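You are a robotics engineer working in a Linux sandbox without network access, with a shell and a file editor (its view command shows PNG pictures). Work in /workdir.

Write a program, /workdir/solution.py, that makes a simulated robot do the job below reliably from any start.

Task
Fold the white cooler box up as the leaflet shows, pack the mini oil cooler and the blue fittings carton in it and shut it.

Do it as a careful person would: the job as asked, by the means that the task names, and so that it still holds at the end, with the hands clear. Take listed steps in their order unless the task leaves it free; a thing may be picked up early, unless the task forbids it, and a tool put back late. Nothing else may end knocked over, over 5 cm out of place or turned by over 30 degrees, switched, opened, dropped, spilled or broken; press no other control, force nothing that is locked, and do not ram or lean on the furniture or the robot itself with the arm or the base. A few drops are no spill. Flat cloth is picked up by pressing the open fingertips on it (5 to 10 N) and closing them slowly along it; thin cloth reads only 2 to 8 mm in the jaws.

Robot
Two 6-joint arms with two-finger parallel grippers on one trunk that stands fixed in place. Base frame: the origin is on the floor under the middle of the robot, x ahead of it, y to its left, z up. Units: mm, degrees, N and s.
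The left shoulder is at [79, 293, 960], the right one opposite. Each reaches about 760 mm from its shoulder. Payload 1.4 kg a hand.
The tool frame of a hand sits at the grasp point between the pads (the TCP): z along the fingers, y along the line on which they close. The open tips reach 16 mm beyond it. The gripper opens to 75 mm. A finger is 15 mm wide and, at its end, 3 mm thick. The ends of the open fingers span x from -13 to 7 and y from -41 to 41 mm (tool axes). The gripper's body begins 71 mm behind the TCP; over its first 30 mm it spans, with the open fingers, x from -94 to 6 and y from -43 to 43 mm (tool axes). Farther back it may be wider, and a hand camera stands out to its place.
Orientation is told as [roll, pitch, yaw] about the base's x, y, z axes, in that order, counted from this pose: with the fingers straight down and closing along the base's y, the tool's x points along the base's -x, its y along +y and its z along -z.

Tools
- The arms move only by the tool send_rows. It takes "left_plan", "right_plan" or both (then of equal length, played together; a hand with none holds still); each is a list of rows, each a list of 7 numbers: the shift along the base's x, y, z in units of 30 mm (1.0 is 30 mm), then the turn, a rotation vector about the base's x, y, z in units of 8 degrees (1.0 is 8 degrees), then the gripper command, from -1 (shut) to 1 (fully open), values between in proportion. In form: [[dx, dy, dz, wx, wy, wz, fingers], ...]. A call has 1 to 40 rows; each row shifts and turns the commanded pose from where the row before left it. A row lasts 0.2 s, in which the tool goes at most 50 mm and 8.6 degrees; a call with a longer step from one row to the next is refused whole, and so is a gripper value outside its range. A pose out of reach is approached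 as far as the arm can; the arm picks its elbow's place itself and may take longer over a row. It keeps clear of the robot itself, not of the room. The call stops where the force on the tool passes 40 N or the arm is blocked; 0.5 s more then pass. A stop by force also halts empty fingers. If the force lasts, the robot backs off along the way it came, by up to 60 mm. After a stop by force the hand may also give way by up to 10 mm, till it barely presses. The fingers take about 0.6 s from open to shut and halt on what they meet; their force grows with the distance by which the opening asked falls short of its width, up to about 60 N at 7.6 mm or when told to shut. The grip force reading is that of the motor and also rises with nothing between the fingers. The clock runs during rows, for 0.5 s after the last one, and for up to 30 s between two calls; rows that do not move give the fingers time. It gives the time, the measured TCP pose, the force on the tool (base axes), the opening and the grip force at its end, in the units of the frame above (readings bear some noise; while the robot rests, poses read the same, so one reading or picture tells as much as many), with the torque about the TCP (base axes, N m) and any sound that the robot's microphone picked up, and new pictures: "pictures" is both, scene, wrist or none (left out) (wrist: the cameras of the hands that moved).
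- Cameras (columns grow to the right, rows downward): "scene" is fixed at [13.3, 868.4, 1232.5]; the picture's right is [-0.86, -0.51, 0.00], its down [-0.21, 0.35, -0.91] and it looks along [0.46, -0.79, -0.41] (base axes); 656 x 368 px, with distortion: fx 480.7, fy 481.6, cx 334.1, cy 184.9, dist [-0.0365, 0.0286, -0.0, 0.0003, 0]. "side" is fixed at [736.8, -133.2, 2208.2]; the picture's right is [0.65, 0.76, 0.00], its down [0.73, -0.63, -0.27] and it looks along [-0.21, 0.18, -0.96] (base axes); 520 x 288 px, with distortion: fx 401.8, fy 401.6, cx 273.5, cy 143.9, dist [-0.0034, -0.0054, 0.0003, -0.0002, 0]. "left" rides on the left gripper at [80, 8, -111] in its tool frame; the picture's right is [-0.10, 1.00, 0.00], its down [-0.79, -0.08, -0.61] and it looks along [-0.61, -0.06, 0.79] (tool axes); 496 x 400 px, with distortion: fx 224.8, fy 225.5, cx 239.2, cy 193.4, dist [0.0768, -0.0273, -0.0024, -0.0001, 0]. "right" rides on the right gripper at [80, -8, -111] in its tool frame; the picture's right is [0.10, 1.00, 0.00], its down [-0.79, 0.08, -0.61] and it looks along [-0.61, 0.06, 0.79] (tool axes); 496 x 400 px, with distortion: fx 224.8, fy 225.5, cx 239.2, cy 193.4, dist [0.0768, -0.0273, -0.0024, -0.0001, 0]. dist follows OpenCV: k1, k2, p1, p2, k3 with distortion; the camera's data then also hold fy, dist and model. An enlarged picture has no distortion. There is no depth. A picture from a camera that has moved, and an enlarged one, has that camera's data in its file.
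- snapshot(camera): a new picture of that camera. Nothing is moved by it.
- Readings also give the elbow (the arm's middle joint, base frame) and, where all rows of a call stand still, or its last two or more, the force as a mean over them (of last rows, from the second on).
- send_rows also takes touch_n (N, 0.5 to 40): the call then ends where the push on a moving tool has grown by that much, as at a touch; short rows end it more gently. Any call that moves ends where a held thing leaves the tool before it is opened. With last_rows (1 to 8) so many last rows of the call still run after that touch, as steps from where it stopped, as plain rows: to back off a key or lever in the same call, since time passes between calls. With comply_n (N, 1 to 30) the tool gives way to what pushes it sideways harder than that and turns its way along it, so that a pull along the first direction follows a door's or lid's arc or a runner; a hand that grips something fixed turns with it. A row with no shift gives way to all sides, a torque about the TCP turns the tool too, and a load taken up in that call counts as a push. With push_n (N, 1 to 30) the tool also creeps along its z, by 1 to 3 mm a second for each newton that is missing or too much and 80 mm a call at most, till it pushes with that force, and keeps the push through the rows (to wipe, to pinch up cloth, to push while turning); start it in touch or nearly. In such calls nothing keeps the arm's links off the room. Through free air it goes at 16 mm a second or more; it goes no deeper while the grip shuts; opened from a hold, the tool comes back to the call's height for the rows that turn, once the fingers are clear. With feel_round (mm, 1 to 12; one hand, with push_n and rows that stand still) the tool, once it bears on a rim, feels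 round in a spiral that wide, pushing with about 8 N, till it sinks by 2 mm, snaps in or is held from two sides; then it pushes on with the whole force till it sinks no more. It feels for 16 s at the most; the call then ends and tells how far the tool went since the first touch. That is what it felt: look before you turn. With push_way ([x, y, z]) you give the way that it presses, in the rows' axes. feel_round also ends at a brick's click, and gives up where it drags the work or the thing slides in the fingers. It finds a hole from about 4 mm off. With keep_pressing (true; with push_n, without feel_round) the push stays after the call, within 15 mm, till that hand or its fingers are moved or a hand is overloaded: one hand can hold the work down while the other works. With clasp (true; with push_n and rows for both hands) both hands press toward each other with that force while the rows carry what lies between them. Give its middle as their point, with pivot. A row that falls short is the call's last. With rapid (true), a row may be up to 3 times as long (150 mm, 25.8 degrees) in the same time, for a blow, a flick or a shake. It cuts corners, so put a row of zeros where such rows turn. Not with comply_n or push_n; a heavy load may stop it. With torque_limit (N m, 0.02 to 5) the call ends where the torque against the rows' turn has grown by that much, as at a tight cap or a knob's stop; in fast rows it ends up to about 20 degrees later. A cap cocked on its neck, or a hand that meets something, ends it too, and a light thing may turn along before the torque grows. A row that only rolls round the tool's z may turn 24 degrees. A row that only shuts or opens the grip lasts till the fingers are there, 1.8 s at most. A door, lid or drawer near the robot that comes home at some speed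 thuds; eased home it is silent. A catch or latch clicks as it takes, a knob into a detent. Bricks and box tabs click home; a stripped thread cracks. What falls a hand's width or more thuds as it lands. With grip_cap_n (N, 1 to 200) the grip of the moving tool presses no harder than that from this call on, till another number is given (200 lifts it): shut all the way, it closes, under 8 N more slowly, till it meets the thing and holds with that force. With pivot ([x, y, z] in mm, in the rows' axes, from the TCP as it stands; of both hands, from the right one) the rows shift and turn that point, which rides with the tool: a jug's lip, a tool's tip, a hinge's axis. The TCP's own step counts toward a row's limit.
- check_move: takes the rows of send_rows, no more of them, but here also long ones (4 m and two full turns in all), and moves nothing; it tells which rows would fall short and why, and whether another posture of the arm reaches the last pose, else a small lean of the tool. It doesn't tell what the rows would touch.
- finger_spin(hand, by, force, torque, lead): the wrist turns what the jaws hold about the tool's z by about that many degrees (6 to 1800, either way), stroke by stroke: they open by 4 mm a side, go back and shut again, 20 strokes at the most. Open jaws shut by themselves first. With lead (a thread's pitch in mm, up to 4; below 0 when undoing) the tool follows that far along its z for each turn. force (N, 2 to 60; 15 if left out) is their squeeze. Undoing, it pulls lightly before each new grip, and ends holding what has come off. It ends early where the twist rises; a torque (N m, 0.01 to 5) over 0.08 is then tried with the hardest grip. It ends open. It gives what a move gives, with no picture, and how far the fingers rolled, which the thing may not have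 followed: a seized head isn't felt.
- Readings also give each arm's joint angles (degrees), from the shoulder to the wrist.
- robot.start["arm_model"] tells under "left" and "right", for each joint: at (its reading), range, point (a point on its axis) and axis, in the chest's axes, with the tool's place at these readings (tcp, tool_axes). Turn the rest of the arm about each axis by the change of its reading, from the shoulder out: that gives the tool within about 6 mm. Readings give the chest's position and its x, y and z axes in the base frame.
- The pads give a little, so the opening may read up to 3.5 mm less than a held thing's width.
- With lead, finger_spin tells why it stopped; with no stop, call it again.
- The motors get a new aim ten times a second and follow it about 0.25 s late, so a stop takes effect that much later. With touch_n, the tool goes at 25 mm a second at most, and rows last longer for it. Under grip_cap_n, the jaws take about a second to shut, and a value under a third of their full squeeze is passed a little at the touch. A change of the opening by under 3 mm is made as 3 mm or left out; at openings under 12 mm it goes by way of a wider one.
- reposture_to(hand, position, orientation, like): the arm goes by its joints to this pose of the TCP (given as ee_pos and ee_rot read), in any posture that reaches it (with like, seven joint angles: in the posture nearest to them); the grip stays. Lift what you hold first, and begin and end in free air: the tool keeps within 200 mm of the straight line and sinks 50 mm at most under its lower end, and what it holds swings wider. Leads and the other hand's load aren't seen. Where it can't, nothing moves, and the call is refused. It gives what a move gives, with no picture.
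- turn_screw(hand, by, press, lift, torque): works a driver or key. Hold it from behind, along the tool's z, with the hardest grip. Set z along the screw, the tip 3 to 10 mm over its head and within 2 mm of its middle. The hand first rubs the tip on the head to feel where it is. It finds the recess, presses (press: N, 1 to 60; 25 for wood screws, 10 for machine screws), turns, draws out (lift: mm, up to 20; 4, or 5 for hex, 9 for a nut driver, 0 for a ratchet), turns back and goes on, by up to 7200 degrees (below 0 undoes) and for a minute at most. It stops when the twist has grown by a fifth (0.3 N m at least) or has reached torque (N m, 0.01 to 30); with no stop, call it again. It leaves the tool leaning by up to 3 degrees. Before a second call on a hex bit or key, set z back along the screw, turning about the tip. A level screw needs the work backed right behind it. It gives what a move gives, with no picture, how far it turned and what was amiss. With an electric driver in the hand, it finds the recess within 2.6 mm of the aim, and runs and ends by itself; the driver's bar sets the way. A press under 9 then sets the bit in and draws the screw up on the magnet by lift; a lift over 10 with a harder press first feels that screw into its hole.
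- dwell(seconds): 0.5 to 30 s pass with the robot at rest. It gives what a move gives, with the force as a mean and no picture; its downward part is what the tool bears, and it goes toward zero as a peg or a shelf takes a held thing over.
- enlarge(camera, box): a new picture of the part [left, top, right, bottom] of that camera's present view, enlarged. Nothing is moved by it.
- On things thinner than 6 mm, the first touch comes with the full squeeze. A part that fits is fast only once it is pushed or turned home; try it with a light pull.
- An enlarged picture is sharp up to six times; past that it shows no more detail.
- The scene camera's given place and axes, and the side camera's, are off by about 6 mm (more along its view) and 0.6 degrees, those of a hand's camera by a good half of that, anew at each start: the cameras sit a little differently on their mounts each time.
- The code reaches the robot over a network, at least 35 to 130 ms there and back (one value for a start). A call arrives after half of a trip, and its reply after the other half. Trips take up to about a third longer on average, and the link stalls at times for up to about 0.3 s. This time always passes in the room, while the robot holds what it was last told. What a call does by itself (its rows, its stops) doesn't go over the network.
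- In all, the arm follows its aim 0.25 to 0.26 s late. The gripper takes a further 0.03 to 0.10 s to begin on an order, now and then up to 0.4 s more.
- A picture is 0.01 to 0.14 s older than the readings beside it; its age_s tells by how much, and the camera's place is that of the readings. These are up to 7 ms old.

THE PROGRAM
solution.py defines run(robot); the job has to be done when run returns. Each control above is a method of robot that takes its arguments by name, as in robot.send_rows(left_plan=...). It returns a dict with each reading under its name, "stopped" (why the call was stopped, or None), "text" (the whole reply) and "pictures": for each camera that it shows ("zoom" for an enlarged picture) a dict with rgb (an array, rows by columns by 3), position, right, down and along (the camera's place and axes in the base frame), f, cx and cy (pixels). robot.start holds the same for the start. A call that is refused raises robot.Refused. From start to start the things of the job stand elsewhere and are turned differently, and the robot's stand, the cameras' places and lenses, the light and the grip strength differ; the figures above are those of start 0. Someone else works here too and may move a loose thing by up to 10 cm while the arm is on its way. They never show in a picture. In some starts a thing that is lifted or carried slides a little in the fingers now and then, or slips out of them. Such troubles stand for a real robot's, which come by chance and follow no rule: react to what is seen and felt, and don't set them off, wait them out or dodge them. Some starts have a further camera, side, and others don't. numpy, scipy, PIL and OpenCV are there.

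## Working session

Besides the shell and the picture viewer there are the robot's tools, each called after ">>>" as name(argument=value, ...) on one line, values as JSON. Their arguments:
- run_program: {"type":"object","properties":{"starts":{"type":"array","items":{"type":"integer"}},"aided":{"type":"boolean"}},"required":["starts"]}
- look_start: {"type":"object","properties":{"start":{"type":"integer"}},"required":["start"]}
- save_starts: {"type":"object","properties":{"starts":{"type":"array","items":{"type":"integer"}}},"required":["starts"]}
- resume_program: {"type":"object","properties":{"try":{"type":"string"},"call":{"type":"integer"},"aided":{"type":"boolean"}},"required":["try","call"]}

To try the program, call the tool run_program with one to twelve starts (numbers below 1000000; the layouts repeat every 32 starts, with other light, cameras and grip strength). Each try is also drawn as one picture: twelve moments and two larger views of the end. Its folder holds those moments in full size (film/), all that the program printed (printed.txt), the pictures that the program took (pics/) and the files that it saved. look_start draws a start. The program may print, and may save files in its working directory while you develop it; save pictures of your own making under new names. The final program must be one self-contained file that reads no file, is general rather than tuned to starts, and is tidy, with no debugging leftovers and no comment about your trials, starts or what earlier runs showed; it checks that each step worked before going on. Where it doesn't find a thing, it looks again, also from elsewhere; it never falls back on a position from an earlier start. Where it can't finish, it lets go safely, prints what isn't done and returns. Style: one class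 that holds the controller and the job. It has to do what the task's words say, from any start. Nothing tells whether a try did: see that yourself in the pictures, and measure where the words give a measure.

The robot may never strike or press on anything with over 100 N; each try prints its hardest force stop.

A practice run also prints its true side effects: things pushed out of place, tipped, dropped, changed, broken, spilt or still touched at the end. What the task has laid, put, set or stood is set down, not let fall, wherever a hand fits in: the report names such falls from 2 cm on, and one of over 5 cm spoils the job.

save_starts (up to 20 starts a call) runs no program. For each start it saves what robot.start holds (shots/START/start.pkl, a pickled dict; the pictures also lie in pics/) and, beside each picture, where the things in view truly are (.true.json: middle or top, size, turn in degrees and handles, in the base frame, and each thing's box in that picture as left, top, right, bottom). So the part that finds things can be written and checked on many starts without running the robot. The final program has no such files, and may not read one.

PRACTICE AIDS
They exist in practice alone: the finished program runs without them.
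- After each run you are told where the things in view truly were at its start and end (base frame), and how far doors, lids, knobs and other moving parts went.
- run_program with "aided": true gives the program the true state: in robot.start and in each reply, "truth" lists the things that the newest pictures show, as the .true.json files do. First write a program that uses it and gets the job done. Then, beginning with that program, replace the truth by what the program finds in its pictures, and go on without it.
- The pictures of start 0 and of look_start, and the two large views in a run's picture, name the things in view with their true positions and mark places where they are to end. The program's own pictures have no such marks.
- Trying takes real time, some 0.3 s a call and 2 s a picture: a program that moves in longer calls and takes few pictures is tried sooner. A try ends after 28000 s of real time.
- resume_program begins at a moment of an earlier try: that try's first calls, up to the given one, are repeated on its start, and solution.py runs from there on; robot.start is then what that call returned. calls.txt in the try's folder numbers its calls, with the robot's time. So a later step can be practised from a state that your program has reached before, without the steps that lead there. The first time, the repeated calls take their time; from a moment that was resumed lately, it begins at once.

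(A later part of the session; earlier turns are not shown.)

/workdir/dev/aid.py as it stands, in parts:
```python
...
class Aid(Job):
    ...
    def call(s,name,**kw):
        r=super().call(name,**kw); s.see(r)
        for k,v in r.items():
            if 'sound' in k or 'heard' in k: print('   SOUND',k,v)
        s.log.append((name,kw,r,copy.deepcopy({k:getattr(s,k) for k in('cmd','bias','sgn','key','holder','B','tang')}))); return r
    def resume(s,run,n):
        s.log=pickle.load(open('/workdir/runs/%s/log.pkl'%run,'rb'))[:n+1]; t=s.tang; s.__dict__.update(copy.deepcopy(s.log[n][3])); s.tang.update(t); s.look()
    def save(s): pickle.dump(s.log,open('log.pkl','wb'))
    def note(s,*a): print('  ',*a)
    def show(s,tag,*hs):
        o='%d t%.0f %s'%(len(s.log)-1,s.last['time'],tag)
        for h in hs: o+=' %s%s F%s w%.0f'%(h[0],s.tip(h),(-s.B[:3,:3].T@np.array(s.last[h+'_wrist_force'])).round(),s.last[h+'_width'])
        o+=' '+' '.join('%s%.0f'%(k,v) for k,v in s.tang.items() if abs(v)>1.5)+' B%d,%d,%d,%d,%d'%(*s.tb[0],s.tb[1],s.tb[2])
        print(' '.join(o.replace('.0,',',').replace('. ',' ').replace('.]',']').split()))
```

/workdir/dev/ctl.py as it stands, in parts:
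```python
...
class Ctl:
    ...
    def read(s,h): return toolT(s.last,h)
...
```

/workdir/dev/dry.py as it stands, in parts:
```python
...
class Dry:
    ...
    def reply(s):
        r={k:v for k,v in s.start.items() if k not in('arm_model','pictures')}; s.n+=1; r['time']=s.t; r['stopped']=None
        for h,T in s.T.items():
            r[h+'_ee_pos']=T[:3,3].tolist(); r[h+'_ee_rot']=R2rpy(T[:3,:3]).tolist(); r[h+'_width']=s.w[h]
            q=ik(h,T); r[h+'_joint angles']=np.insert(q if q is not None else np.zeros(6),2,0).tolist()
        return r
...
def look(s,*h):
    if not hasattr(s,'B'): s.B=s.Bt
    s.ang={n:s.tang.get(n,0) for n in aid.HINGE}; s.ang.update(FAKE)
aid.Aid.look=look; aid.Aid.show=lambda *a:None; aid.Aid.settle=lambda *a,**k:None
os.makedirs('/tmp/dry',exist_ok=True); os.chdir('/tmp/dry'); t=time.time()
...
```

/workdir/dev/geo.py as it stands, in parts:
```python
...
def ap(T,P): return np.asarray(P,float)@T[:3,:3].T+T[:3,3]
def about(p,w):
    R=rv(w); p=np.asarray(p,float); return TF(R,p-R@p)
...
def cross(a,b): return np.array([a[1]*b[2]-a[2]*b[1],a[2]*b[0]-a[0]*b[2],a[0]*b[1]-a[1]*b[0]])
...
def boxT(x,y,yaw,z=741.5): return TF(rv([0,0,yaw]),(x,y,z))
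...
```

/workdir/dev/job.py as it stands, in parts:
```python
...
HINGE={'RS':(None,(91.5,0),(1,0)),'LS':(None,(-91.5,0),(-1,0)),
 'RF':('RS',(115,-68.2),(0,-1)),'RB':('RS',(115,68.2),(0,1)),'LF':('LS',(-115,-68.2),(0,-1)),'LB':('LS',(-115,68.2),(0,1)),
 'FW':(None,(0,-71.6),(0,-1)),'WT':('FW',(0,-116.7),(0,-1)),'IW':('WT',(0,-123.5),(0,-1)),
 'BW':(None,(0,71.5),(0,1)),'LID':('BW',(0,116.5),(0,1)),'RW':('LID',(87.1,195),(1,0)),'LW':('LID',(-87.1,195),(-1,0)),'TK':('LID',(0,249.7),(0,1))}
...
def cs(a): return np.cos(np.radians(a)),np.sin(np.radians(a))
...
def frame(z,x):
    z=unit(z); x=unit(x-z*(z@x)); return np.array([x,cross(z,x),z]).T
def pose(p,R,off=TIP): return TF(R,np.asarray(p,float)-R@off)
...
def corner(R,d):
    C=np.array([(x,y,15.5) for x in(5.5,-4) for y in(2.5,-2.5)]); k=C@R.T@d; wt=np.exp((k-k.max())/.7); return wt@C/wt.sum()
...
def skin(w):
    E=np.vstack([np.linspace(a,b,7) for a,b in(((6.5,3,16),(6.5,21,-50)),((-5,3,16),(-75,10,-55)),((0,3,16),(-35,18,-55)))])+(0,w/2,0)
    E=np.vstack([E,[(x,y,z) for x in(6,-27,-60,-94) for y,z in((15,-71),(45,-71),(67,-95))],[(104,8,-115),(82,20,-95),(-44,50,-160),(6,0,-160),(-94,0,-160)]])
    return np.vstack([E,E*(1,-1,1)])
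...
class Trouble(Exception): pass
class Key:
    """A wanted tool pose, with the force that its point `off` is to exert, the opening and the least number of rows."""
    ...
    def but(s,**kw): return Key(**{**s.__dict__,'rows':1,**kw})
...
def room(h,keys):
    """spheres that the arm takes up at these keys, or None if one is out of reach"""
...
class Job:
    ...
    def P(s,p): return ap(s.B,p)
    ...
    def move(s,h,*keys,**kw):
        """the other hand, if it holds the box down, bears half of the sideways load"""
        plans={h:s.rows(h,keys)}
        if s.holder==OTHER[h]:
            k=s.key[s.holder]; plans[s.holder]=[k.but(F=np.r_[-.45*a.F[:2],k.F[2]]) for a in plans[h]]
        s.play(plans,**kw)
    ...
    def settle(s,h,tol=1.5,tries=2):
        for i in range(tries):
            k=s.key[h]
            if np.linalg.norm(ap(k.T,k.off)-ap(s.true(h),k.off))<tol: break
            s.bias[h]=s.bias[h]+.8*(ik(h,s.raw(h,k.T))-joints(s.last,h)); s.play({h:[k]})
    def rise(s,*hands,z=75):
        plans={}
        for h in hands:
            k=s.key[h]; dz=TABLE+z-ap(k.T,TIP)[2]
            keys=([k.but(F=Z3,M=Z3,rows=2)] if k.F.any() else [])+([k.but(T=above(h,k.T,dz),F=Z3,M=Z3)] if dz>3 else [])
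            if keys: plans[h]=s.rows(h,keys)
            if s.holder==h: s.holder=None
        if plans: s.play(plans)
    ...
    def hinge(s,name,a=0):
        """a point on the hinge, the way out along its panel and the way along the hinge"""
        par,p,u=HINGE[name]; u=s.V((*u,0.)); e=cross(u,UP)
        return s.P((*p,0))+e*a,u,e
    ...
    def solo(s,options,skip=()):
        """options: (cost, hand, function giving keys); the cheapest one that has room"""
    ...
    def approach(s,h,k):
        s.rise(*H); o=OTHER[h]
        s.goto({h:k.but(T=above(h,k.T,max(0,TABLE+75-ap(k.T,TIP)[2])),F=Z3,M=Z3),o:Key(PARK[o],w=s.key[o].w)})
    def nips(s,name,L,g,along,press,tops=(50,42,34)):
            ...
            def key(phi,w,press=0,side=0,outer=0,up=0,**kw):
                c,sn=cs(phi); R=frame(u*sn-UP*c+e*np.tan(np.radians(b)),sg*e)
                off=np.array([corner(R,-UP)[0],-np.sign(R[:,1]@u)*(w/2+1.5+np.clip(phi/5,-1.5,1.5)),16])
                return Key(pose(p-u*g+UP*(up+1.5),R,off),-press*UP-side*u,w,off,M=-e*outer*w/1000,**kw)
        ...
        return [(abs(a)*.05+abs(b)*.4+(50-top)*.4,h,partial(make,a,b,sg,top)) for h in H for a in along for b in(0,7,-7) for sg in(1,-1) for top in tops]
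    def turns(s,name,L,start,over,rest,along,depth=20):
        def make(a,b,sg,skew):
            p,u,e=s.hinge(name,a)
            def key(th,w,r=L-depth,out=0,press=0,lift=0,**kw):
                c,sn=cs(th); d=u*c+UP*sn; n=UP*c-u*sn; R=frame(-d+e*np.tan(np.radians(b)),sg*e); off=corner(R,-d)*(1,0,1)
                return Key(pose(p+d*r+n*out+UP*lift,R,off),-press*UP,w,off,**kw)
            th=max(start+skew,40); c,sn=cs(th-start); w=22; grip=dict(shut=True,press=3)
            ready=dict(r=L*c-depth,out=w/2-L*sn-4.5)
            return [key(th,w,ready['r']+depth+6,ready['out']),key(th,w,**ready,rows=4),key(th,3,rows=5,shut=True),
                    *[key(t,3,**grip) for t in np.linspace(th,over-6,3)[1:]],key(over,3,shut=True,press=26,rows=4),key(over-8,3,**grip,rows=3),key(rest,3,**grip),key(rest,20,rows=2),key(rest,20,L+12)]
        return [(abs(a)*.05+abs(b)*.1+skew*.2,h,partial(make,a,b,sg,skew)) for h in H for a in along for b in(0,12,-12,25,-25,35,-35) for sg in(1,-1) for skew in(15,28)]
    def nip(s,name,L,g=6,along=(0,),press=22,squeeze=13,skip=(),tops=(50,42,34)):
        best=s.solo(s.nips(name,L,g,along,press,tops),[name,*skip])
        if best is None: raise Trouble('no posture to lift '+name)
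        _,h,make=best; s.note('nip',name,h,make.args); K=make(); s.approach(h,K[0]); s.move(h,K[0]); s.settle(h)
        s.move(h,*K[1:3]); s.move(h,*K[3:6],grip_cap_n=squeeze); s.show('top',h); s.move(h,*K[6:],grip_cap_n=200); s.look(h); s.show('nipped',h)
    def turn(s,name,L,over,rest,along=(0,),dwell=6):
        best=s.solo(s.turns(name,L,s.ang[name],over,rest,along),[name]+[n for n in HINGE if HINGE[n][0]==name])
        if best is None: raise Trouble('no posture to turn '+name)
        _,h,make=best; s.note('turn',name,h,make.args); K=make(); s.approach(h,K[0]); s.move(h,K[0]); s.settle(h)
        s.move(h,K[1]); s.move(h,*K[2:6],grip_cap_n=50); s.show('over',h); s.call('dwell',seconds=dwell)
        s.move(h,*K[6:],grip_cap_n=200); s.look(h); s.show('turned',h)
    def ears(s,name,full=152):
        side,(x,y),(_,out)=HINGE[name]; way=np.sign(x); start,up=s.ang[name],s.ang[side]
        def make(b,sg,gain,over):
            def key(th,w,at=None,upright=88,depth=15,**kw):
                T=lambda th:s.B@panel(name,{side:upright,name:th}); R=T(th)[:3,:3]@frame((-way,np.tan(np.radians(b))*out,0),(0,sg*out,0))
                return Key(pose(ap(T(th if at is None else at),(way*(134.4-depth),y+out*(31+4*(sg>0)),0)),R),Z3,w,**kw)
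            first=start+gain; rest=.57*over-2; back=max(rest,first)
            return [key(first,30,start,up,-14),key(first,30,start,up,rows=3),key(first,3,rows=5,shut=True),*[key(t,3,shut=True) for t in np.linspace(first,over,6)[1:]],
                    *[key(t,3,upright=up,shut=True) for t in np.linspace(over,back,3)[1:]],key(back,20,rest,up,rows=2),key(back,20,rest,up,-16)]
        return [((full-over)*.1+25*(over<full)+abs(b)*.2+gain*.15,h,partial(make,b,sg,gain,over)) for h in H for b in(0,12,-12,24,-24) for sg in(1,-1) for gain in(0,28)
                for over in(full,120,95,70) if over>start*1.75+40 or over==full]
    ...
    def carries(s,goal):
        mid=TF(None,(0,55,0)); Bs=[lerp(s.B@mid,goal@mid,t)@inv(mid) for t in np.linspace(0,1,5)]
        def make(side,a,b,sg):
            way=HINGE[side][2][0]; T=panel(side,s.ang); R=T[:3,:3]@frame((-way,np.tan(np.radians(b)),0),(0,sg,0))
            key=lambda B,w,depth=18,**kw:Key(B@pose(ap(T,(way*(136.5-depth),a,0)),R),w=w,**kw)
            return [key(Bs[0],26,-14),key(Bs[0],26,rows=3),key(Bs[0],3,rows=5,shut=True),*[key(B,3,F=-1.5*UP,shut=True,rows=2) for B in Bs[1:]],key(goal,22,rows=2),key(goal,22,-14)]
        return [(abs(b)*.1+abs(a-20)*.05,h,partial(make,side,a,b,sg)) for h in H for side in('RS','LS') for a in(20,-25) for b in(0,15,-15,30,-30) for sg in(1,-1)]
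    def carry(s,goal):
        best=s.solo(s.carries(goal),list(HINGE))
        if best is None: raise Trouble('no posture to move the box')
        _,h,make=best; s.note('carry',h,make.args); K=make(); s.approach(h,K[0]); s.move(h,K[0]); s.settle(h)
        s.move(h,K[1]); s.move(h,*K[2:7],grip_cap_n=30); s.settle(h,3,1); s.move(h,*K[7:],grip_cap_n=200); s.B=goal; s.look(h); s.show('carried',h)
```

>>> resume_program(try="050_start10", call=136, aided=true)

```text
start 10: the program ran to its end; ended at 307 s after 8 calls; force stops 0; side effects: parcel is still touched; parcel inner is still touched; picture: runs/051_start10/film.png
truly, at the start (base frame, mm): white cooler box middle [433.0, -16.0, 741.0], turned -72.0 degrees; mini oil cooler middle [583.0, -263.0, 753.0], turned 40.0 degrees; white cooler box inside top [435.0, -15.0, 743.0], turned -72.0 degrees; blue fittings carton middle [413.0, -254.0, 753.0], turned 122.0 degrees; folded blue t-shirt middle [482.0, 516.0, 769.0], turned -89.0 degrees; folded blue t-shirt middle [490.0, 507.0, 749.0], turned -91.0 degrees; white cooler box right front ear middle [377.0, -154.0, 741.0], turned to -0.0 degrees (shut 90.0, open 0.0); white cooler box inner wall middle [295.0, -61.0, 741.0], turned to 0.0 degrees (shut 90.0, open 0.0); white cooler box wall top middle [319.0, -53.0, 741.0], turned to -0.0 degrees (shut 90.0, open 0.0); white cooler box right side middle [469.0, -124.0, 741.0], turned to 0.0 degrees (shut 90.0, open 0.0); white cooler box front wall middle [344.0, -45.0, 741.0], turned to -0.0 degrees (shut 90.0, open 0.0); white cooler box left side middle [397.0, 93.0, 741.0], turned to 0.0 degrees (shut 90.0, open 0.0); white cooler box left back ear middle [486.0, 122.0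, 741.0], turned to 0.0 degrees (shut 90.0, open 0.0); white cooler box left front ear middle [306.0, 62.0, 741.0], turned to -0.0 degrees (shut 90.0, open 0.0); white cooler box right back ear middle [558.0, -94.0, 741.0], turned to 0.0 degrees (shut 90.0, open 0.0); white cooler box left lid wing middle [577.0, 142.0, 741.0], turned to 0.0 degrees (shut 90.0, open 0.0)
truly, at the end (base frame, mm): white cooler box middle [373.0, 57.0, 741.0], turned -1.0 degrees; mini oil cooler middle [583.0, -263.0, 753.0], turned 40.0 degrees; white cooler box inside top [373.0, 58.0, 743.0], turned -1.0 degrees; blue fittings carton middle [413.0, -254.0, 753.0], turned 122.0 degrees; white cooler box wall top middle [372.0, -14.0, 788.0], turned to 65.8 degrees (shut 90.0, open 0.0); white cooler box inner wall middle [372.0, 1.0, 771.0], turned to 84.5 degrees (shut 90.0, open 0.0); white cooler box front wall middle [372.0, -16.0, 764.0], turned to 86.8 degrees (shut 90.0, open 0.0); white cooler box right front ear middle [435.0, -13.0, 765.0], turned to 89.3 degrees (shut 90.0, open 0.0); white cooler box back wall middle [375.0, 151.0, 741.0], turned to 0.1 degrees (shut 90.0, open 0.0); white cooler box left back ear middle [308.0, 128.0, 764.0], turned to 87.2 degrees (shut 90.0, open 0.0); white cooler box right back ear middle [442.0, 125.0, 764.0], turned to 86.9 degrees (shut 90.0, open 0.0); white cooler box left front ear middle [308.0, -10.0, 765.0], turned to 89.3 degrees (shut 90.0, open 0.0); white cooler box left side middle [281.0, 59.0, 764.0], turned to 88.5 degrees (shut 90.0, open 0.0); white cooler box right side middle [465.0, 55.0, 764.0], turned to 88.6 degrees (shut 90.0, open 0.0); white cooler box lid middle [378.0, 240.0, 742.0], turned to -0.0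 degrees (shut 90.0, open 0.0); white cooler box left lid wing middle [274.0, 245.0, 742.0], turned to 0.2 degrees (shut 90.0, open 0.0)
truly, parts that move: white cooler box right front ear turns from 90 (shut) to 0 (open) degrees: -0 at the start, -0 to 96.9 on the way, 89.3 at the end; white cooler box inner wall turns from 90 (shut) to 0 (open) degrees: 0 at the start, 0 to 118.9 on the way, 84.5 at the end; white cooler box wall top turns from 90 (shut) to 0 (open) degrees: -0 at the start, -0 to 98 on the way, 65.8 at the end; white cooler box right side turns from 90 (shut) to 0 (open) degrees: 0 at the start, 0 to 90.3 on the way, 88.6 at the end; white cooler box front wall turns from 90 (shut) to 0 (open) degrees: -0 at the start, -0 to 90.9 on the way, 86.8 at the end; white cooler box left side turns from 90 (shut) to 0 (open) degrees: 0 at the start, 0 to 90.3 on the way, 88.5 at the end; white cooler box left back ear turns from 90 (shut) to 0 (open) degrees: 0 at the start, 0 to 87.2 on the way, 87.2 at the end; white cooler box left front ear turns from 90 (shut) to 0 (open) degrees: -0 at the start, -0 to 96.9 on the way, 89.3 at the end
137 t297 rock 6 r[ 20.9 -59.1 21.9] F[-0 -0 4] w11 LS90 RS90 LF90 RF90 LB87 RB87 FW89 WT72 IW102 B373,59,741,0,0
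138 t299 rock 12 r[ 21.4 -61.9 22.5] F[-6 -5 2] w12 LS90 RS90 LF90 RF90 LB87 RB87 FW90 WT68 IW108 B373,58,741,-1,0
139 t300 rock 18 r[ 21.2 -62.5 23.7] F[-1 -5 3] w14 LS90 RS90 LF90 RF90 LB87 RB87 FW89 WT58 IW112 B373,57,741,-1,0
140 t301 rock 24 r[ 21 -62.2 25.7] F[-2 -5 0] w16 LS90 RS90 LF90 RF90 LB87 RB87 FW89 WT44 IW119 B373,57,741,-1,0
141 t303 back r[ 18.9 -62.7 21.3] F[ 3 3 -0] w8 LS90 RS90 LF90 RF90 LB87 RB87 FW90 WT65 IW115 B373,57,741,-1,0
142 t304 press r[ 19.5 -63.9 19.5] F[ 1 2 -14] w8 LS90 RS90 LF90 RF90 LB87 RB87 FW90 WT65 IW115 B373,57,741,-1,0
143 t307 open r[ 21.4 -62.6 25.6] F[-1 -1 -1] w26 LS88 RS89 LF89 RF89 LB87 RB87 FW87 WT66 IW84 B373,57,741,-1,0
```

```bash
cd /workdir; cat > solution.py <<'E'
import sys; sys.path.insert(0,'/workdir/dev')
from aid import *
def run(robot):
    s=Aid(robot); s.resume('051_start10',141)
    try:
        h='right'; k=s.key[h]; _,u,e=s.hinge('FW'); p=s.P((20,-73,30))
        for lam in(-6,-12,-18,-24):
            k2=k.but(T=about(p,-e*lam*np.sign(cross(-e,-u)[2]))@k.T,F=-8*UP-3*u,shut=True,rows=3)
            s.move(h,k2,grip_cap_n=40); s.show('rock %d'%lam,h); print([ (k,v) for k,v in s.last.items() if 'left' not in k and 'right' not in k and k not in('text','truth','pictures','arm_model') and 'chest' not in k])
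        s.move(h,k2.but(F=Z3,shut=True,rows=2),k2.but(F=Z3,shut=False,w=30,rows=4),grip_cap_n=200); s.show('open',h)
        s.call('snapshot',camera='right')
    except Trouble as e: print('TROUBLE',e)
    finally: s.save()
E
python dev/dry.py 10 051_start10 141 | tail -3
```

```text
[('stopped', None), ('time', 3.6000000000000005)]
TROUBLE a pose is out of reach
dry ok 3 calls, sim 4 s, cpu 0 s
```

>>> resume_program(try="051_start10", call=141, aided=true)

```text
start 10: the program ran to its end; ended at 308 s after 3 calls; force stops 0; side effects: parcel is still touched; parcel front is still touched; parcel inner is still touched; picture: runs/052_start10/film.png
truly, at the start (base frame, mm): white cooler box middle [433.0, -16.0, 741.0], turned -72.0 degrees; mini oil cooler middle [583.0, -263.0, 753.0], turned 40.0 degrees; white cooler box inside top [435.0, -15.0, 743.0], turned -72.0 degrees; blue fittings carton middle [413.0, -254.0, 753.0], turned 122.0 degrees; folded blue t-shirt middle [482.0, 516.0, 769.0], turned -89.0 degrees; folded blue t-shirt middle [490.0, 507.0, 749.0], turned -91.0 degrees; white cooler box right front ear middle [377.0, -154.0, 741.0], turned to -0.0 degrees (shut 90.0, open 0.0); white cooler box inner wall middle [295.0, -61.0, 741.0], turned to 0.0 degrees (shut 90.0, open 0.0); white cooler box wall top middle [319.0, -53.0, 741.0], turned to -0.0 degrees (shut 90.0, open 0.0); white cooler box right side middle [469.0, -124.0, 741.0], turned to 0.0 degrees (shut 90.0, open 0.0); white cooler box front wall middle [344.0, -45.0, 741.0], turned to -0.0 degrees (shut 90.0, open 0.0); white cooler box left side middle [397.0, 93.0, 741.0], turned to 0.0 degrees (shut 90.0, open 0.0); white cooler box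 left back ear middle [486.0, 122.0, 741.0], turned to 0.0 degrees (shut 90.0, open 0.0); white cooler box left front ear middle [306.0, 62.0, 741.0], turned to -0.0 degrees (shut 90.0, open 0.0); white cooler box right back ear middle [558.0, -94.0, 741.0], turned to 0.0 degrees (shut 90.0, open 0.0); white cooler box left lid wing middle [577.0, 142.0, 741.0], turned to 0.0 degrees (shut 90.0, open 0.0)
truly, at the end (base frame, mm): white cooler box middle [374.0, 57.0, 741.0], turned -1.0 degrees; mini oil cooler middle [583.0, -263.0, 753.0], turned 40.0 degrees; white cooler box inside top [374.0, 59.0, 743.0], turned -1.0 degrees; blue fittings carton middle [413.0, -254.0, 753.0], turned 122.0 degrees; white cooler box wall top middle [373.0, -10.0, 787.0], turned to 79.9 degrees (shut 90.0, open 0.0); white cooler box inner wall middle [373.0, -8.0, 765.0], turned to 100.6 degrees (shut 90.0, open 0.0); white cooler box front wall middle [373.0, -14.0, 764.0], turned to 90.6 degrees (shut 90.0, open 0.0); white cooler box right front ear middle [436.0, -12.0, 764.0], turned to 90.0 degrees (shut 90.0, open 0.0); white cooler box back wall middle [375.0, 151.0, 741.0], turned to 0.3 degrees (shut 90.0, open 0.0); white cooler box left back ear middle [309.0, 128.0, 764.0], turned to 87.2 degrees (shut 90.0, open 0.0); white cooler box right back ear middle [441.0, 126.0, 764.0], turned to 86.9 degrees (shut 90.0, open 0.0); white cooler box left front ear middle [310.0, -10.0, 764.0], turned to 90.0 degrees (shut 90.0, open 0.0); white cooler box left side middle [282.0, 59.0, 764.0], turned to 89.9 degrees (shut 90.0, open 0.0); white cooler box right side middle [465.0, 56.0, 764.0], turned to 89.9 degrees (shut 90.0, open 0.0); white cooler box lid middle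 [377.0, 240.0, 742.0], turned to -0.0 degrees (shut 90.0, open 0.0); white cooler box left lid wing middle [273.0, 245.0, 742.0], turned to 0.2 degrees (shut 90.0, open 0.0)
truly, parts that move: white cooler box right front ear turns from 90 (shut) to 0 (open) degrees: -0 at the start, -0 to 96.9 on the way, 90 at the end; white cooler box inner wall turns from 90 (shut) to 0 (open) degrees: 0 at the start, 0 to 118.9 on the way, 100.6 at the end; white cooler box wall top turns from 90 (shut) to 0 (open) degrees: -0 at the start, -0 to 98 on the way, 79.9 at the end; white cooler box right side turns from 90 (shut) to 0 (open) degrees: 0 at the start, 0 to 90.3 on the way, 89.9 at the end; white cooler box front wall turns from 90 (shut) to 0 (open) degrees: -0 at the start, -0 to 90.9 on the way, 90.6 at the end; white cooler box left side turns from 90 (shut) to 0 (open) degrees: 0 at the start, 0 to 90.3 on the way, 89.9 at the end; white cooler box left back ear turns from 90 (shut) to 0 (open) degrees: 0 at the start, 0 to 87.2 on the way, 87.2 at the end; white cooler box left front ear turns from 90 (shut) to 0 (open) degrees: -0 at the start, -0 to 96.9 on the way, 90 at the end
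142 t305 rock -6 r[ 20.3 -61 19.7] F[ 3 6 -6] w10 LS90 RS90 LF90 RF90 LB87 RB87 FW91 WT68 IW112 B373,57,741,-1,0
[('stopped', None), ('time', 304.6)]
143 t306 rock -12 r[ 20.6 -61.1 18.6] F[ 3 7 -6] w12 LS90 RS90 LF90 RF90 LB87 RB87 FW91 WT77 IW103 B374,57,741,-1,0
[('stopped', None), ('time', 306.3)]
   SOUND heard click, click
144 t308 rock -18 r[ 21.4 -61.5 18.2] F[-3 3 -8] w14 LS90 RS90 LF90 RF90 LB87 RB87 FW91 WT80 IW101 B374,57,741,-1,0
[('stopped', None), ('time', 307.9), ('heard', 'click, click')]
TROUBLE a pose is out of reach
```

```bash
cd /workdir
cat > solution.py <<'E'
import sys; sys.path.insert(0,'/workdir/dev')
from aid import *
def run(robot):
    s=Aid(robot); s.resume('052_start10',144)
    try:
        h='right'; k=s.key[h]; _,u,e=s.hinge('FW'); p=s.P((20,-73,30))
        k2=k.but(T=about(p,-e*14*np.sign(cross(-e,-u)[2]))@k.T,F=-3*UP,rows=3)
        s.move(h,k2); s.show('back',h)
        s.move(h,k2.but(F=Z3,shut=False,w=30,rows=4),grip_cap_n=200); s.show('open',h)
        s.rise(*H); s.show('up')
        s.call('snapshot',camera='right')
    except Trouble as e: print('TROUBLE',e)
    finally: s.save()
E
python dev/dry.py 10 052_start10 144 | tail -3
```

```text
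   SOUND heard click, click
   SOUND heard click, click
dry ok 4 calls, sim 5 s, cpu 0 s
```

>>> resume_program(try="052_start10", call=144, aided=true)

```text
start 10: the program ran to its end; ended at 313 s after 4 calls; force stops 0; side effects: none; picture: runs/053_start10/film.png
truly, at the start (base frame, mm): white cooler box middle [433.0, -16.0, 741.0], turned -72.0 degrees; mini oil cooler middle [583.0, -263.0, 753.0], turned 40.0 degrees; white cooler box inside top [435.0, -15.0, 743.0], turned -72.0 degrees; blue fittings carton middle [413.0, -254.0, 753.0], turned 122.0 degrees; folded blue t-shirt middle [482.0, 516.0, 769.0], turned -89.0 degrees; folded blue t-shirt middle [490.0, 507.0, 749.0], turned -91.0 degrees; white cooler box right front ear middle [377.0, -154.0, 741.0], turned to -0.0 degrees (shut 90.0, open 0.0); white cooler box inner wall middle [295.0, -61.0, 741.0], turned to 0.0 degrees (shut 90.0, open 0.0); white cooler box wall top middle [319.0, -53.0, 741.0], turned to -0.0 degrees (shut 90.0, open 0.0); white cooler box right side middle [469.0, -124.0, 741.0], turned to 0.0 degrees (shut 90.0, open 0.0); white cooler box front wall middle [344.0, -45.0, 741.0], turned to -0.0 degrees (shut 90.0, open 0.0); white cooler box left side middle [397.0, 93.0, 741.0], turned to 0.0 degrees (shut 90.0, open 0.0); white cooler box left back ear middle [486.0, 122.0, 741.0], turned to 0.0 degrees (shut 90.0, open 0.0); white cooler box left front ear middle [306.0, 62.0, 741.0], turned to -0.0 degrees (shut 90.0, open 0.0); white cooler box right back ear middle [558.0, -94.0, 741.0], turned to 0.0 degrees (shut 90.0, open 0.0); white cooler box left lid wing middle [577.0, 142.0, 741.0], turned to 0.0 degrees (shut 90.0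, open 0.0)
truly, at the end (base frame, mm): white cooler box middle [374.0, 57.0, 742.0], turned -1.0 degrees; mini oil cooler middle [583.0, -263.0, 753.0], turned 40.0 degrees; white cooler box inside top [374.0, 59.0, 743.0], turned -1.0 degrees; blue fittings carton middle [413.0, -254.0, 753.0], turned 122.0 degrees; white cooler box wall top middle [373.0, -11.0, 787.0], turned to 79.1 degrees (shut 90.0, open 0.0); white cooler box inner wall middle [373.0, -8.0, 766.0], turned to 99.9 degrees (shut 90.0, open 0.0); white cooler box front wall middle [373.0, -15.0, 764.0], turned to 89.5 degrees (shut 90.0, open 0.0); white cooler box left back ear middle [309.0, 128.0, 764.0], turned to 87.2 degrees (shut 90.0, open 0.0); white cooler box right back ear middle [441.0, 126.0, 764.0], turned to 86.9 degrees (shut 90.0, open 0.0); white cooler box back wall middle [376.0, 151.0, 742.0], turned to 0.0 degrees (shut 90.0, open 0.0); white cooler box left side middle [282.0, 59.0, 764.0], turned to 89.9 degrees (shut 90.0, open 0.0); white cooler box right side middle [465.0, 56.0, 764.0], turned to 89.9 degrees (shut 90.0, open 0.0); white cooler box lid middle [377.0, 240.0, 742.0], turned to -0.0 degrees (shut 90.0, open 0.0); white cooler box left lid wing middle [273.0, 245.0, 742.0], turned to 0.2 degrees (shut 90.0, open 0.0); white cooler box right lid wing middle [481.0, 241.0, 742.0], turned to 0.3 degrees (shut 90.0, open 0.0); white cooler box lid flap middle [378.0, 325.0, 742.0], turned to 0.3 degrees (shut 90.0, open 0.0)
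truly, parts that move: white cooler box right front ear turns from 90 (shut) to 0 (open) degrees: -0 at the start, -0 to -0 on the way, -0 at the end; white cooler box inner wall turns from 90 (shut) to 0 (open) degrees: 0 at the start, 0 to 115 on the way, 99.9 at the end; white cooler box wall top turns from 90 (shut) to 0 (open) degrees: -0 at the start, -0 to 79.9 on the way, 79.1 at the end; white cooler box right side turns from 90 (shut) to 0 (open) degrees: 0 at the start, 0 to 89.9 on the way, 89.9 at the end; white cooler box front wall turns from 90 (shut) to 0 (open) degrees: -0 at the start, -0 to 90.6 on the way, 89.5 at the end; white cooler box left side turns from 90 (shut) to 0 (open) degrees: 0 at the start, 0 to 89.9 on the way, 89.9 at the end; white cooler box left back ear turns from 90 (shut) to 0 (open) degrees: 0 at the start, 0 to 87.2 on the way, 87.2 at the end; white cooler box left front ear turns from 90 (shut) to 0 (open) degrees: -0 at the start, -0 to -0 on the way, -0 at the end
145 t310 back r[ 21.1 -64.6 18.6] F[ 2 0 -0] w9 LS90 RS90 LF90 RF90 LB87 RB87 FW90 WT80 IW101 B374,57,741,-1,0
146 t311 open r[ 19.2 -68 19.5] F[ 0 -1 0] w30 LS90 RS90 LF90 RF90 LB87 RB87 FW90 WT79 IW100 B374,57,741,-1,0
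147 t313 up LS90 RS90 LF90 RF90 LB87 RB87 FW90 WT79 IW100 B374,57,742,-1,0
```

```bash
cd /workdir; ls runs/053_start10/pics runs/053_start10/film; ls start0/pics; python - <<'E'
import pickle
L=pickle.load(open('/workdir/runs/053_start10/log.pkl','rb'))
for t in L[-1][2]['truth'][:16]:
    if 'wall' in t['name'] or 'lid' in t['name'] or 'inside' in t['name']: print(t)
E
```

```text
runs/053_start10/film:
00_301s.png
01_301s.png
02_301s.png
03_301s.png
04_301s.png
05_301s.png
06_313s.png
07_313s.png
08_313s.png
09_313s.png
10_313s.png
11_313s.png

runs/053_start10/pics:
191_right.json
191_right.png
000_left.json
000_left.png
000_right.json
000_right.png
000_scene.json
000_scene.png
000_side.json
000_side.pngTraceback (most recent call last):
  File "<stdin>", line 2, in <module>
ModuleNotFoundError: No module named 'job'
```

View /workdir/runs/053_start10/film.png

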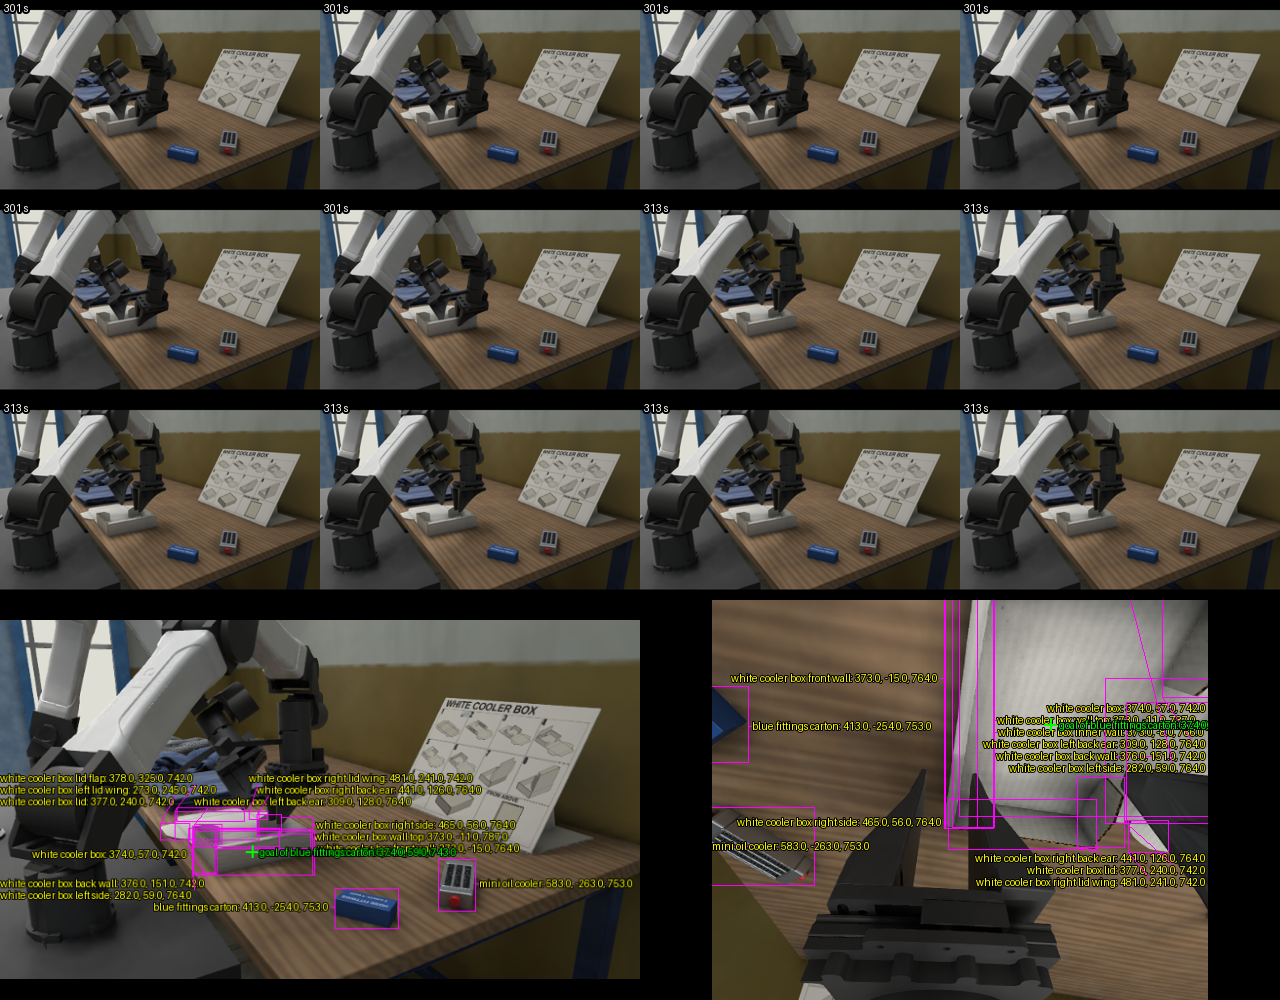

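```bash
cd /workdir
cat > dev/map3.py <<'E'
import sys; sys.path.insert(0,'/workdir/dev')
from job import *
from multiprocessing import Pool
class J(Job):
    def __init__(s,B): s.B=B; s.ang={n:0 for n in HINGE}
def f(a):
    s=J(boxT(*a)); s.ang.update(RS=90,LS=90,RF=90,LF=90,RB=87,LB=87,FW=90,WT=85,IW=95); R=[]
    for n in('RW','LW'): R+=[s.solo(s.nips(n,36.7,6,(0,20,-20),22),[n]),s.solo(s.turns(n,36.7,22,135,80,(0,20,-20)),[n])]
    s.ang.update(RW=90,LW=90)
    R+=[s.solo(s.nips('TK',36.3,6,(0,30,-30),22),['TK']),s.solo(s.turns('TK',36.3,22,125,70,(0,30,-30)),['TK'])]
    o=['-' if r is None else r[1][0].upper() if r[0]<12 else r[1][0] for r in R]
    return ''.join(o[:4])+'.'+''.join(o[4:])
if __name__=='__main__':
  with Pool(2) as p:
    print('Y -100 -50 0 50 100')
    for yaw in(-30,-15,0,15,30,45,60):
        for X in np.array((350,390,430))+max(0,yaw)*2-min(0,yaw)*0:
            print(yaw,X,' '.join(p.map(f,[(X,Y,yaw) for Y in(-100,-50,0,50,100)])),flush=True)
E
time python dev/map3.py
```

```text
Y -100 -50 0 50 100
-30 350 ----.L- --l-.L- L-L-.L- L-L-.L- L-L-.L-
-30 390 ----.L- ----.L- --l-.L- --l-.L- L-l-.L-
-30 430 ----.L- ----.L- ----.L- ----.L- --l-.L-
-15 350 L-L-.L- L-L-.L- L-L-.L- L-L-.L- L-L-.L-
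-15 390 --l-.L- L-L-.L- L-L-.L- L-L-.L- L-L-.L-
-15 430 ----.L- ----.L- --l-.L- --l-.L- L-L-.L-
0 350 L---.L- L---.L- L---.L- L---.L- L---.L-
0 390 L-L-.L- L-L-.L- L-L-.L- L-L-.L- L-L-.L-
0 430 L-l-.L- L-L-.L- L-L-.L- L-L-.L- L-L-.L-
15 380 L-L-.L- L-L-.L- L-L-.L- L-L-.L- L-L-.L-
15 420 L-L-.L- L-L-.L- L-L-.L- L-L-.L- L-L-.L-
15 460 L-L-.L- L-L-.L- L-L-.L- L-L-.L- L-L-.L-
30 410 L---.R- L---.L- L-L-.L- L-L-.L- L-L-.L-
30 450 L-L-.R- L-L-.L- L-L-.L- L-L-.L- L-L-.L-
30 490 L-L-.R- L-L-.L- L-L-.L- L-L-.L- L-L-.L-
45 440 L---.R- L---.r- L---.-- L-L-.L- L-L-.L-
45 480 L-L-.R- L-L-.R- L-L-.L- L-L-.L- L-L-.L-
45 520 L-L-.R- L-L-.R- L-L-.L- L-L-.L- L-L-.L-
60 470 L-L-.R- L-L-.R- L-L-.-- L-L-.-- L-L-.--
60 510 R-L-.R- L-L-.R- L-L-.R- L-L-.L- L-L-.L-
60 550 L-L-.R- L-L-.R- L-L-.R- L-L-.L- L-L-.L-
real	1m44.865s
user	3m2.897s
sys	0m0.432s
```

```bash
cd /workdir; cat > /tmp/a.py <<'E'
import sys; sys.path.insert(0,'/workdir/dev')
from job import *
np.set_printoptions(precision=1,suppress=True,linewidth=200)
class J(Job):
    def __init__(s,B): s.B=B; s.ang={n:0 for n in HINGE}
s=J(boxT(370,50,0))
for L,depth,st in((45,20,22),(36.3,20,22),(36.3,14,22),(36.3,14,28)):
  for c,h,m in s.turns('TK',L,st,135,70,(0,),depth)[:4]:
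    K=m(); print(L,depth,st,m.args,np.array([(ap(k.T,skin(k.w))[:,2]-TABLE+.12*(skin(k.w)[:,2]-16)).min() for k in K]),room(h,K) is not None)
E
python /tmp/a.py
```

```text
45 20 22 (0, 0, 1, 15) [16.1 -0.6 13.8 25.5 17.7 15.6 18.4 23.  20.1 50.1] False
45 20 22 (0, 0, 1, 28) [17.7 -2.2 17.4 26.  17.7 15.6 18.4 23.  20.1 50.1] False
45 20 22 (0, 0, -1, 15) [16.1 -0.6 13.8 25.5 17.7 15.6 18.4 23.  20.1 50.1] True
45 20 22 (0, 0, -1, 28) [17.7 -2.2 17.4 26.  17.7 15.6 18.4 23.  20.1 50.1] True
36.3 20 22 (0, 0, 1, 15) [12.9 -3.8  8.2 16.8 10.9  9.5 11.4 14.8 11.9 42. ] False
36.3 20 22 (0, 0, 1, 28) [14.5 -5.4 10.7 17.3 10.9  9.5 11.4 14.8 11.9 42. ] False
36.3 20 22 (0, 0, -1, 15) [12.9 -3.8  8.2 16.8 10.9  9.5 11.4 14.8 11.9 42. ] True
36.3 20 22 (0, 0, -1, 28) [14.5 -5.4 10.7 17.3 10.9  9.5 11.4 14.8 11.9 42. ] True
36.3 14 22 (0, 0, 1, 15) [12.9  0.  12.1 22.8 15.6 13.7 16.2 20.4 17.5 42. ] False
36.3 14 22 (0, 0, 1, 28) [14.5 -0.8 15.3 23.3 15.6 13.7 16.2 20.4 17.5 42. ] False
36.3 14 22 (0, 0, -1, 15) [12.9  0.  12.1 22.8 15.6 13.7 16.2 20.4 17.5 42. ] True
36.3 14 22 (0, 0, -1, 28) [14.5 -0.8 15.3 23.3 15.6 13.7 16.2 20.4 17.5 42. ] True
36.3 14 28 (0, 0, 1, 15) [16.8  3.2 13.1 22.9 15.6 13.7 16.2 20.4 17.5 42. ] False
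36.3 14 28 (0, 0, 1, 28) [18.9  2.3 17.1 23.1 15.6 13.7 16.2 20.4 17.5 42. ] False
36.3 14 28 (0, 0, -1, 15) [16.8  3.2 13.1 22.9 15.6 13.7 16.2 20.4 17.5 42. ] True
36.3 14 28 (0, 0, -1, 28) [18.9  2.3 17.1 23.1 15.6 13.7 16.2 20.4 17.5 42. ] True
```

```bash
cd /workdir; sed -i 's/def turns(s,name,L,start,over,rest,along,depth=20):/def turns(s,name,L,start,over,rest,along):\n        depth=L*.75-13.7/' dev/job.py; sed -i 's/for yaw in(-30,-15,0,15,30,45,60)/for yaw in(-15,0,15,30,45,60)/; s/(-100,-50,0,50,100)/(-60,0,60,120)/; s/Y -100 -50 0 50 100/Y -60 0 60 120/' dev/map3.py; time python dev/map3.py
```

```text
Y -60 0 60 120
-15 350 L-L-.LL L-L-.LL L-L-.LL L-L-.LL
-15 390 --LR.LL L-L-.LL L-L-.LL L-L-.LL
-15 430 ----.LL --l-.LL --l-.LL L-L-.LL
0 350 L---.LL L---.LL L---.LL L---.LL
0 390 L-L-.LL L-L-.LL L-L-.LL L-L-.LL
0 430 L-Ll.LL L-L-.LL L-L-.LL L-L-.LL
15 380 L-L-.LL L-L-.LL L-L-.LL L---.LL
15 420 L-L-.LL L-L-.LL L-L-.LL L-L-.LL
15 460 L-Ll.LL L-Ll.LL L-Ll.LL L-L-.LL
30 410 LL--.LL LLL-.LL L-L-.LL L-L-.LL
30 450 LLL-.LL LLL-.LL L-L-.LL L-L-.LL
30 490 LlLL.LL L-LL.LL L-LL.LL L-Ll.LL
45 440 LL--.R- LL--.-- LLL-.L- LlL-.L-
45 480 LLL-.Rl LLL-.LL LLL-.LL LlLl.LL
45 520 LLLL.RR LLLL.LL LLLL.LL LlLL.LL
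60 470 LLL-.R- LLL-.-- LLL-.-- LLLl.--
60 510 LLL-.R- LLL-.R- LLLL.L- LLLL.L-
60 550 LLLL.RR LLLL.RR LLLL.LR LLLL.LL
real	1m29.000s
user	2m47.219s
sys	0m0.219s
```

```bash
cd /workdir; python - <<'E'
s=open('dev/job.py').read()
a=s.index("    def turns(s,"); b=s.index("    def nip(s,")
s=s[:a]+'''    def turns(s,name,L,start,over,along):
        """a flap is gripped by its faces and bent over; past 145 degrees the outer finger presses it on till the inner one meets the card"""
        depth=L*.75-13.7; rest=.64*over-7
        def make(a,b,sg,skew):
            p,u,e=s.hinge(name,a)
            def key(th,w,r=L-depth,out=0,press=0,hand=None,**kw):
                c,sn=cs(th); d=u*c+UP*sn; n=UP*c-u*sn; z=d if hand is None else u*cs(hand)[0]+UP*cs(hand)[1]
                R=frame(-z+e*np.tan(np.radians(b)),sg*e); off=corner(R,-z)*(1,0,1)
                if hand is not None: off[1]=np.sign(R[:,1]@u)*w/2; out=-1.5
                return Key(pose(p+d*r+n*out,R,off),-press*UP,w,off,**kw)
            th=max(start+skew,40); c,sn=cs(th-start); w=22; grip=dict(shut=True,press=3); ready=dict(r=L*c-depth,out=w/2-L*sn-4.5)
            K=[key(th,w,ready['r']+depth+6,ready['out']),key(th,w,**ready,rows=4),key(th,3,rows=5,shut=True),*[key(t,3,**grip) for t in np.linspace(th,min(over-6,136),3)[1:]]]
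            if over<=145: return K+[key(over,3,shut=True,press=26*(over>140),rows=4),key(over-8,3,**grip,rows=3),key(rest,3,**grip),key(rest,20,rows=2),key(rest,20,L+12)]
            hand=90+np.degrees(np.arcsin((L-depth)*cs(over)[1]/24))
            return K+[key(140,14,press=8,hand=125,rows=3),key(over,24,press=18,hand=hand,rows=4),key(135,24,press=3,hand=hand,rows=3),key(rest-16,24,hand=rest,rows=3),key(rest-8,24,L+12,hand=rest)]
        return [(abs(a)*.05+abs(b)*.1+skew*.2,h,partial(make,a,b,sg,skew)) for h in H for a in along for b in(0,12,-12,25,-25,35,-35) for sg in(1,-1) for skew in(15,28)]
'''+s[b:]
a=s.index("    def turn(s,"); b=s.index("    def ears(s,")
s=s[:a]+'''    def turn(s,name,L,over,along=(0,),dwell=6):
        best=s.solo(s.turns(name,L,s.ang[name],over,along),[name]+[n for n in HINGE if HINGE[n][0]==name])
        if best is None: raise Trouble('no posture to turn '+name)
        _,h,make=best; s.note('turn',name,h,make.args); K=make(); s.approach(h,K[0]); s.move(h,K[0]); s.settle(h); n=6+(over>145)
        s.move(h,K[1]); s.move(h,*K[2:n],grip_cap_n=50); s.show('over',h); s.call('dwell',seconds=dwell)
        s.move(h,*K[n:],grip_cap_n=200); s.look(h); s.show('turned',h)
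'''+s[b:]
s=s.replace("for side in('RS','LS') for a in(20,-25)","for side in('RS','LS') for a in(20,-25,0)")
open('dev/job.py','w').write(s)
E
cat > solution.py <<'E'
import sys; sys.path.insert(0,'/workdir/dev')
from aid import *
def run(robot):
    s=Aid(robot); s.resume('053_start10',147)
    try:
        s.carry(boxT(520,0,45))
        for n in('RW','LW'):
            s.nip(n,36.7,along=(0,20,-20)); s.turn(n,36.7,158,(0,20,-20))
        s.nip('TK',36.3,along=(30,0)); s.turn('TK',36.3,168,(0,30,-30))
    except Trouble as e: print('TROUBLE',e)
    finally: s.save()
E
sed -i "s/s.ang.update(FAKE)/s.ang.update(FAKE)/; s/^aid.Aid.look=look/aid.Aid.see0=aid.Aid.see; aid.Aid.look=look/; s/r={k:v for k,v in s.start.items() if k not in('arm_model','pictures')}/r={k:v for k,v in s.start.items() if k not in('arm_model','pictures','heard')}/" dev/dry.py; ANG="dict(RW=22,LW=22,TK=22)" python dev/dry.py 10 053_start10 147 | tail
```

```text
   carry right ('LS', 20, 0, -1)
   nip RW left (0, 0, -1, 50)
   turn RW left (0, 35, -1, 15)
   nip LW left (0, 0, 1, 50)
   turn LW left (0, 0, 1, 28)
   nip TK left (0, 0, -1, 34)
   turn TK right (0, 35, -1, 28)
dry ok 46 calls, sim 110 s, cpu 4 s
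```

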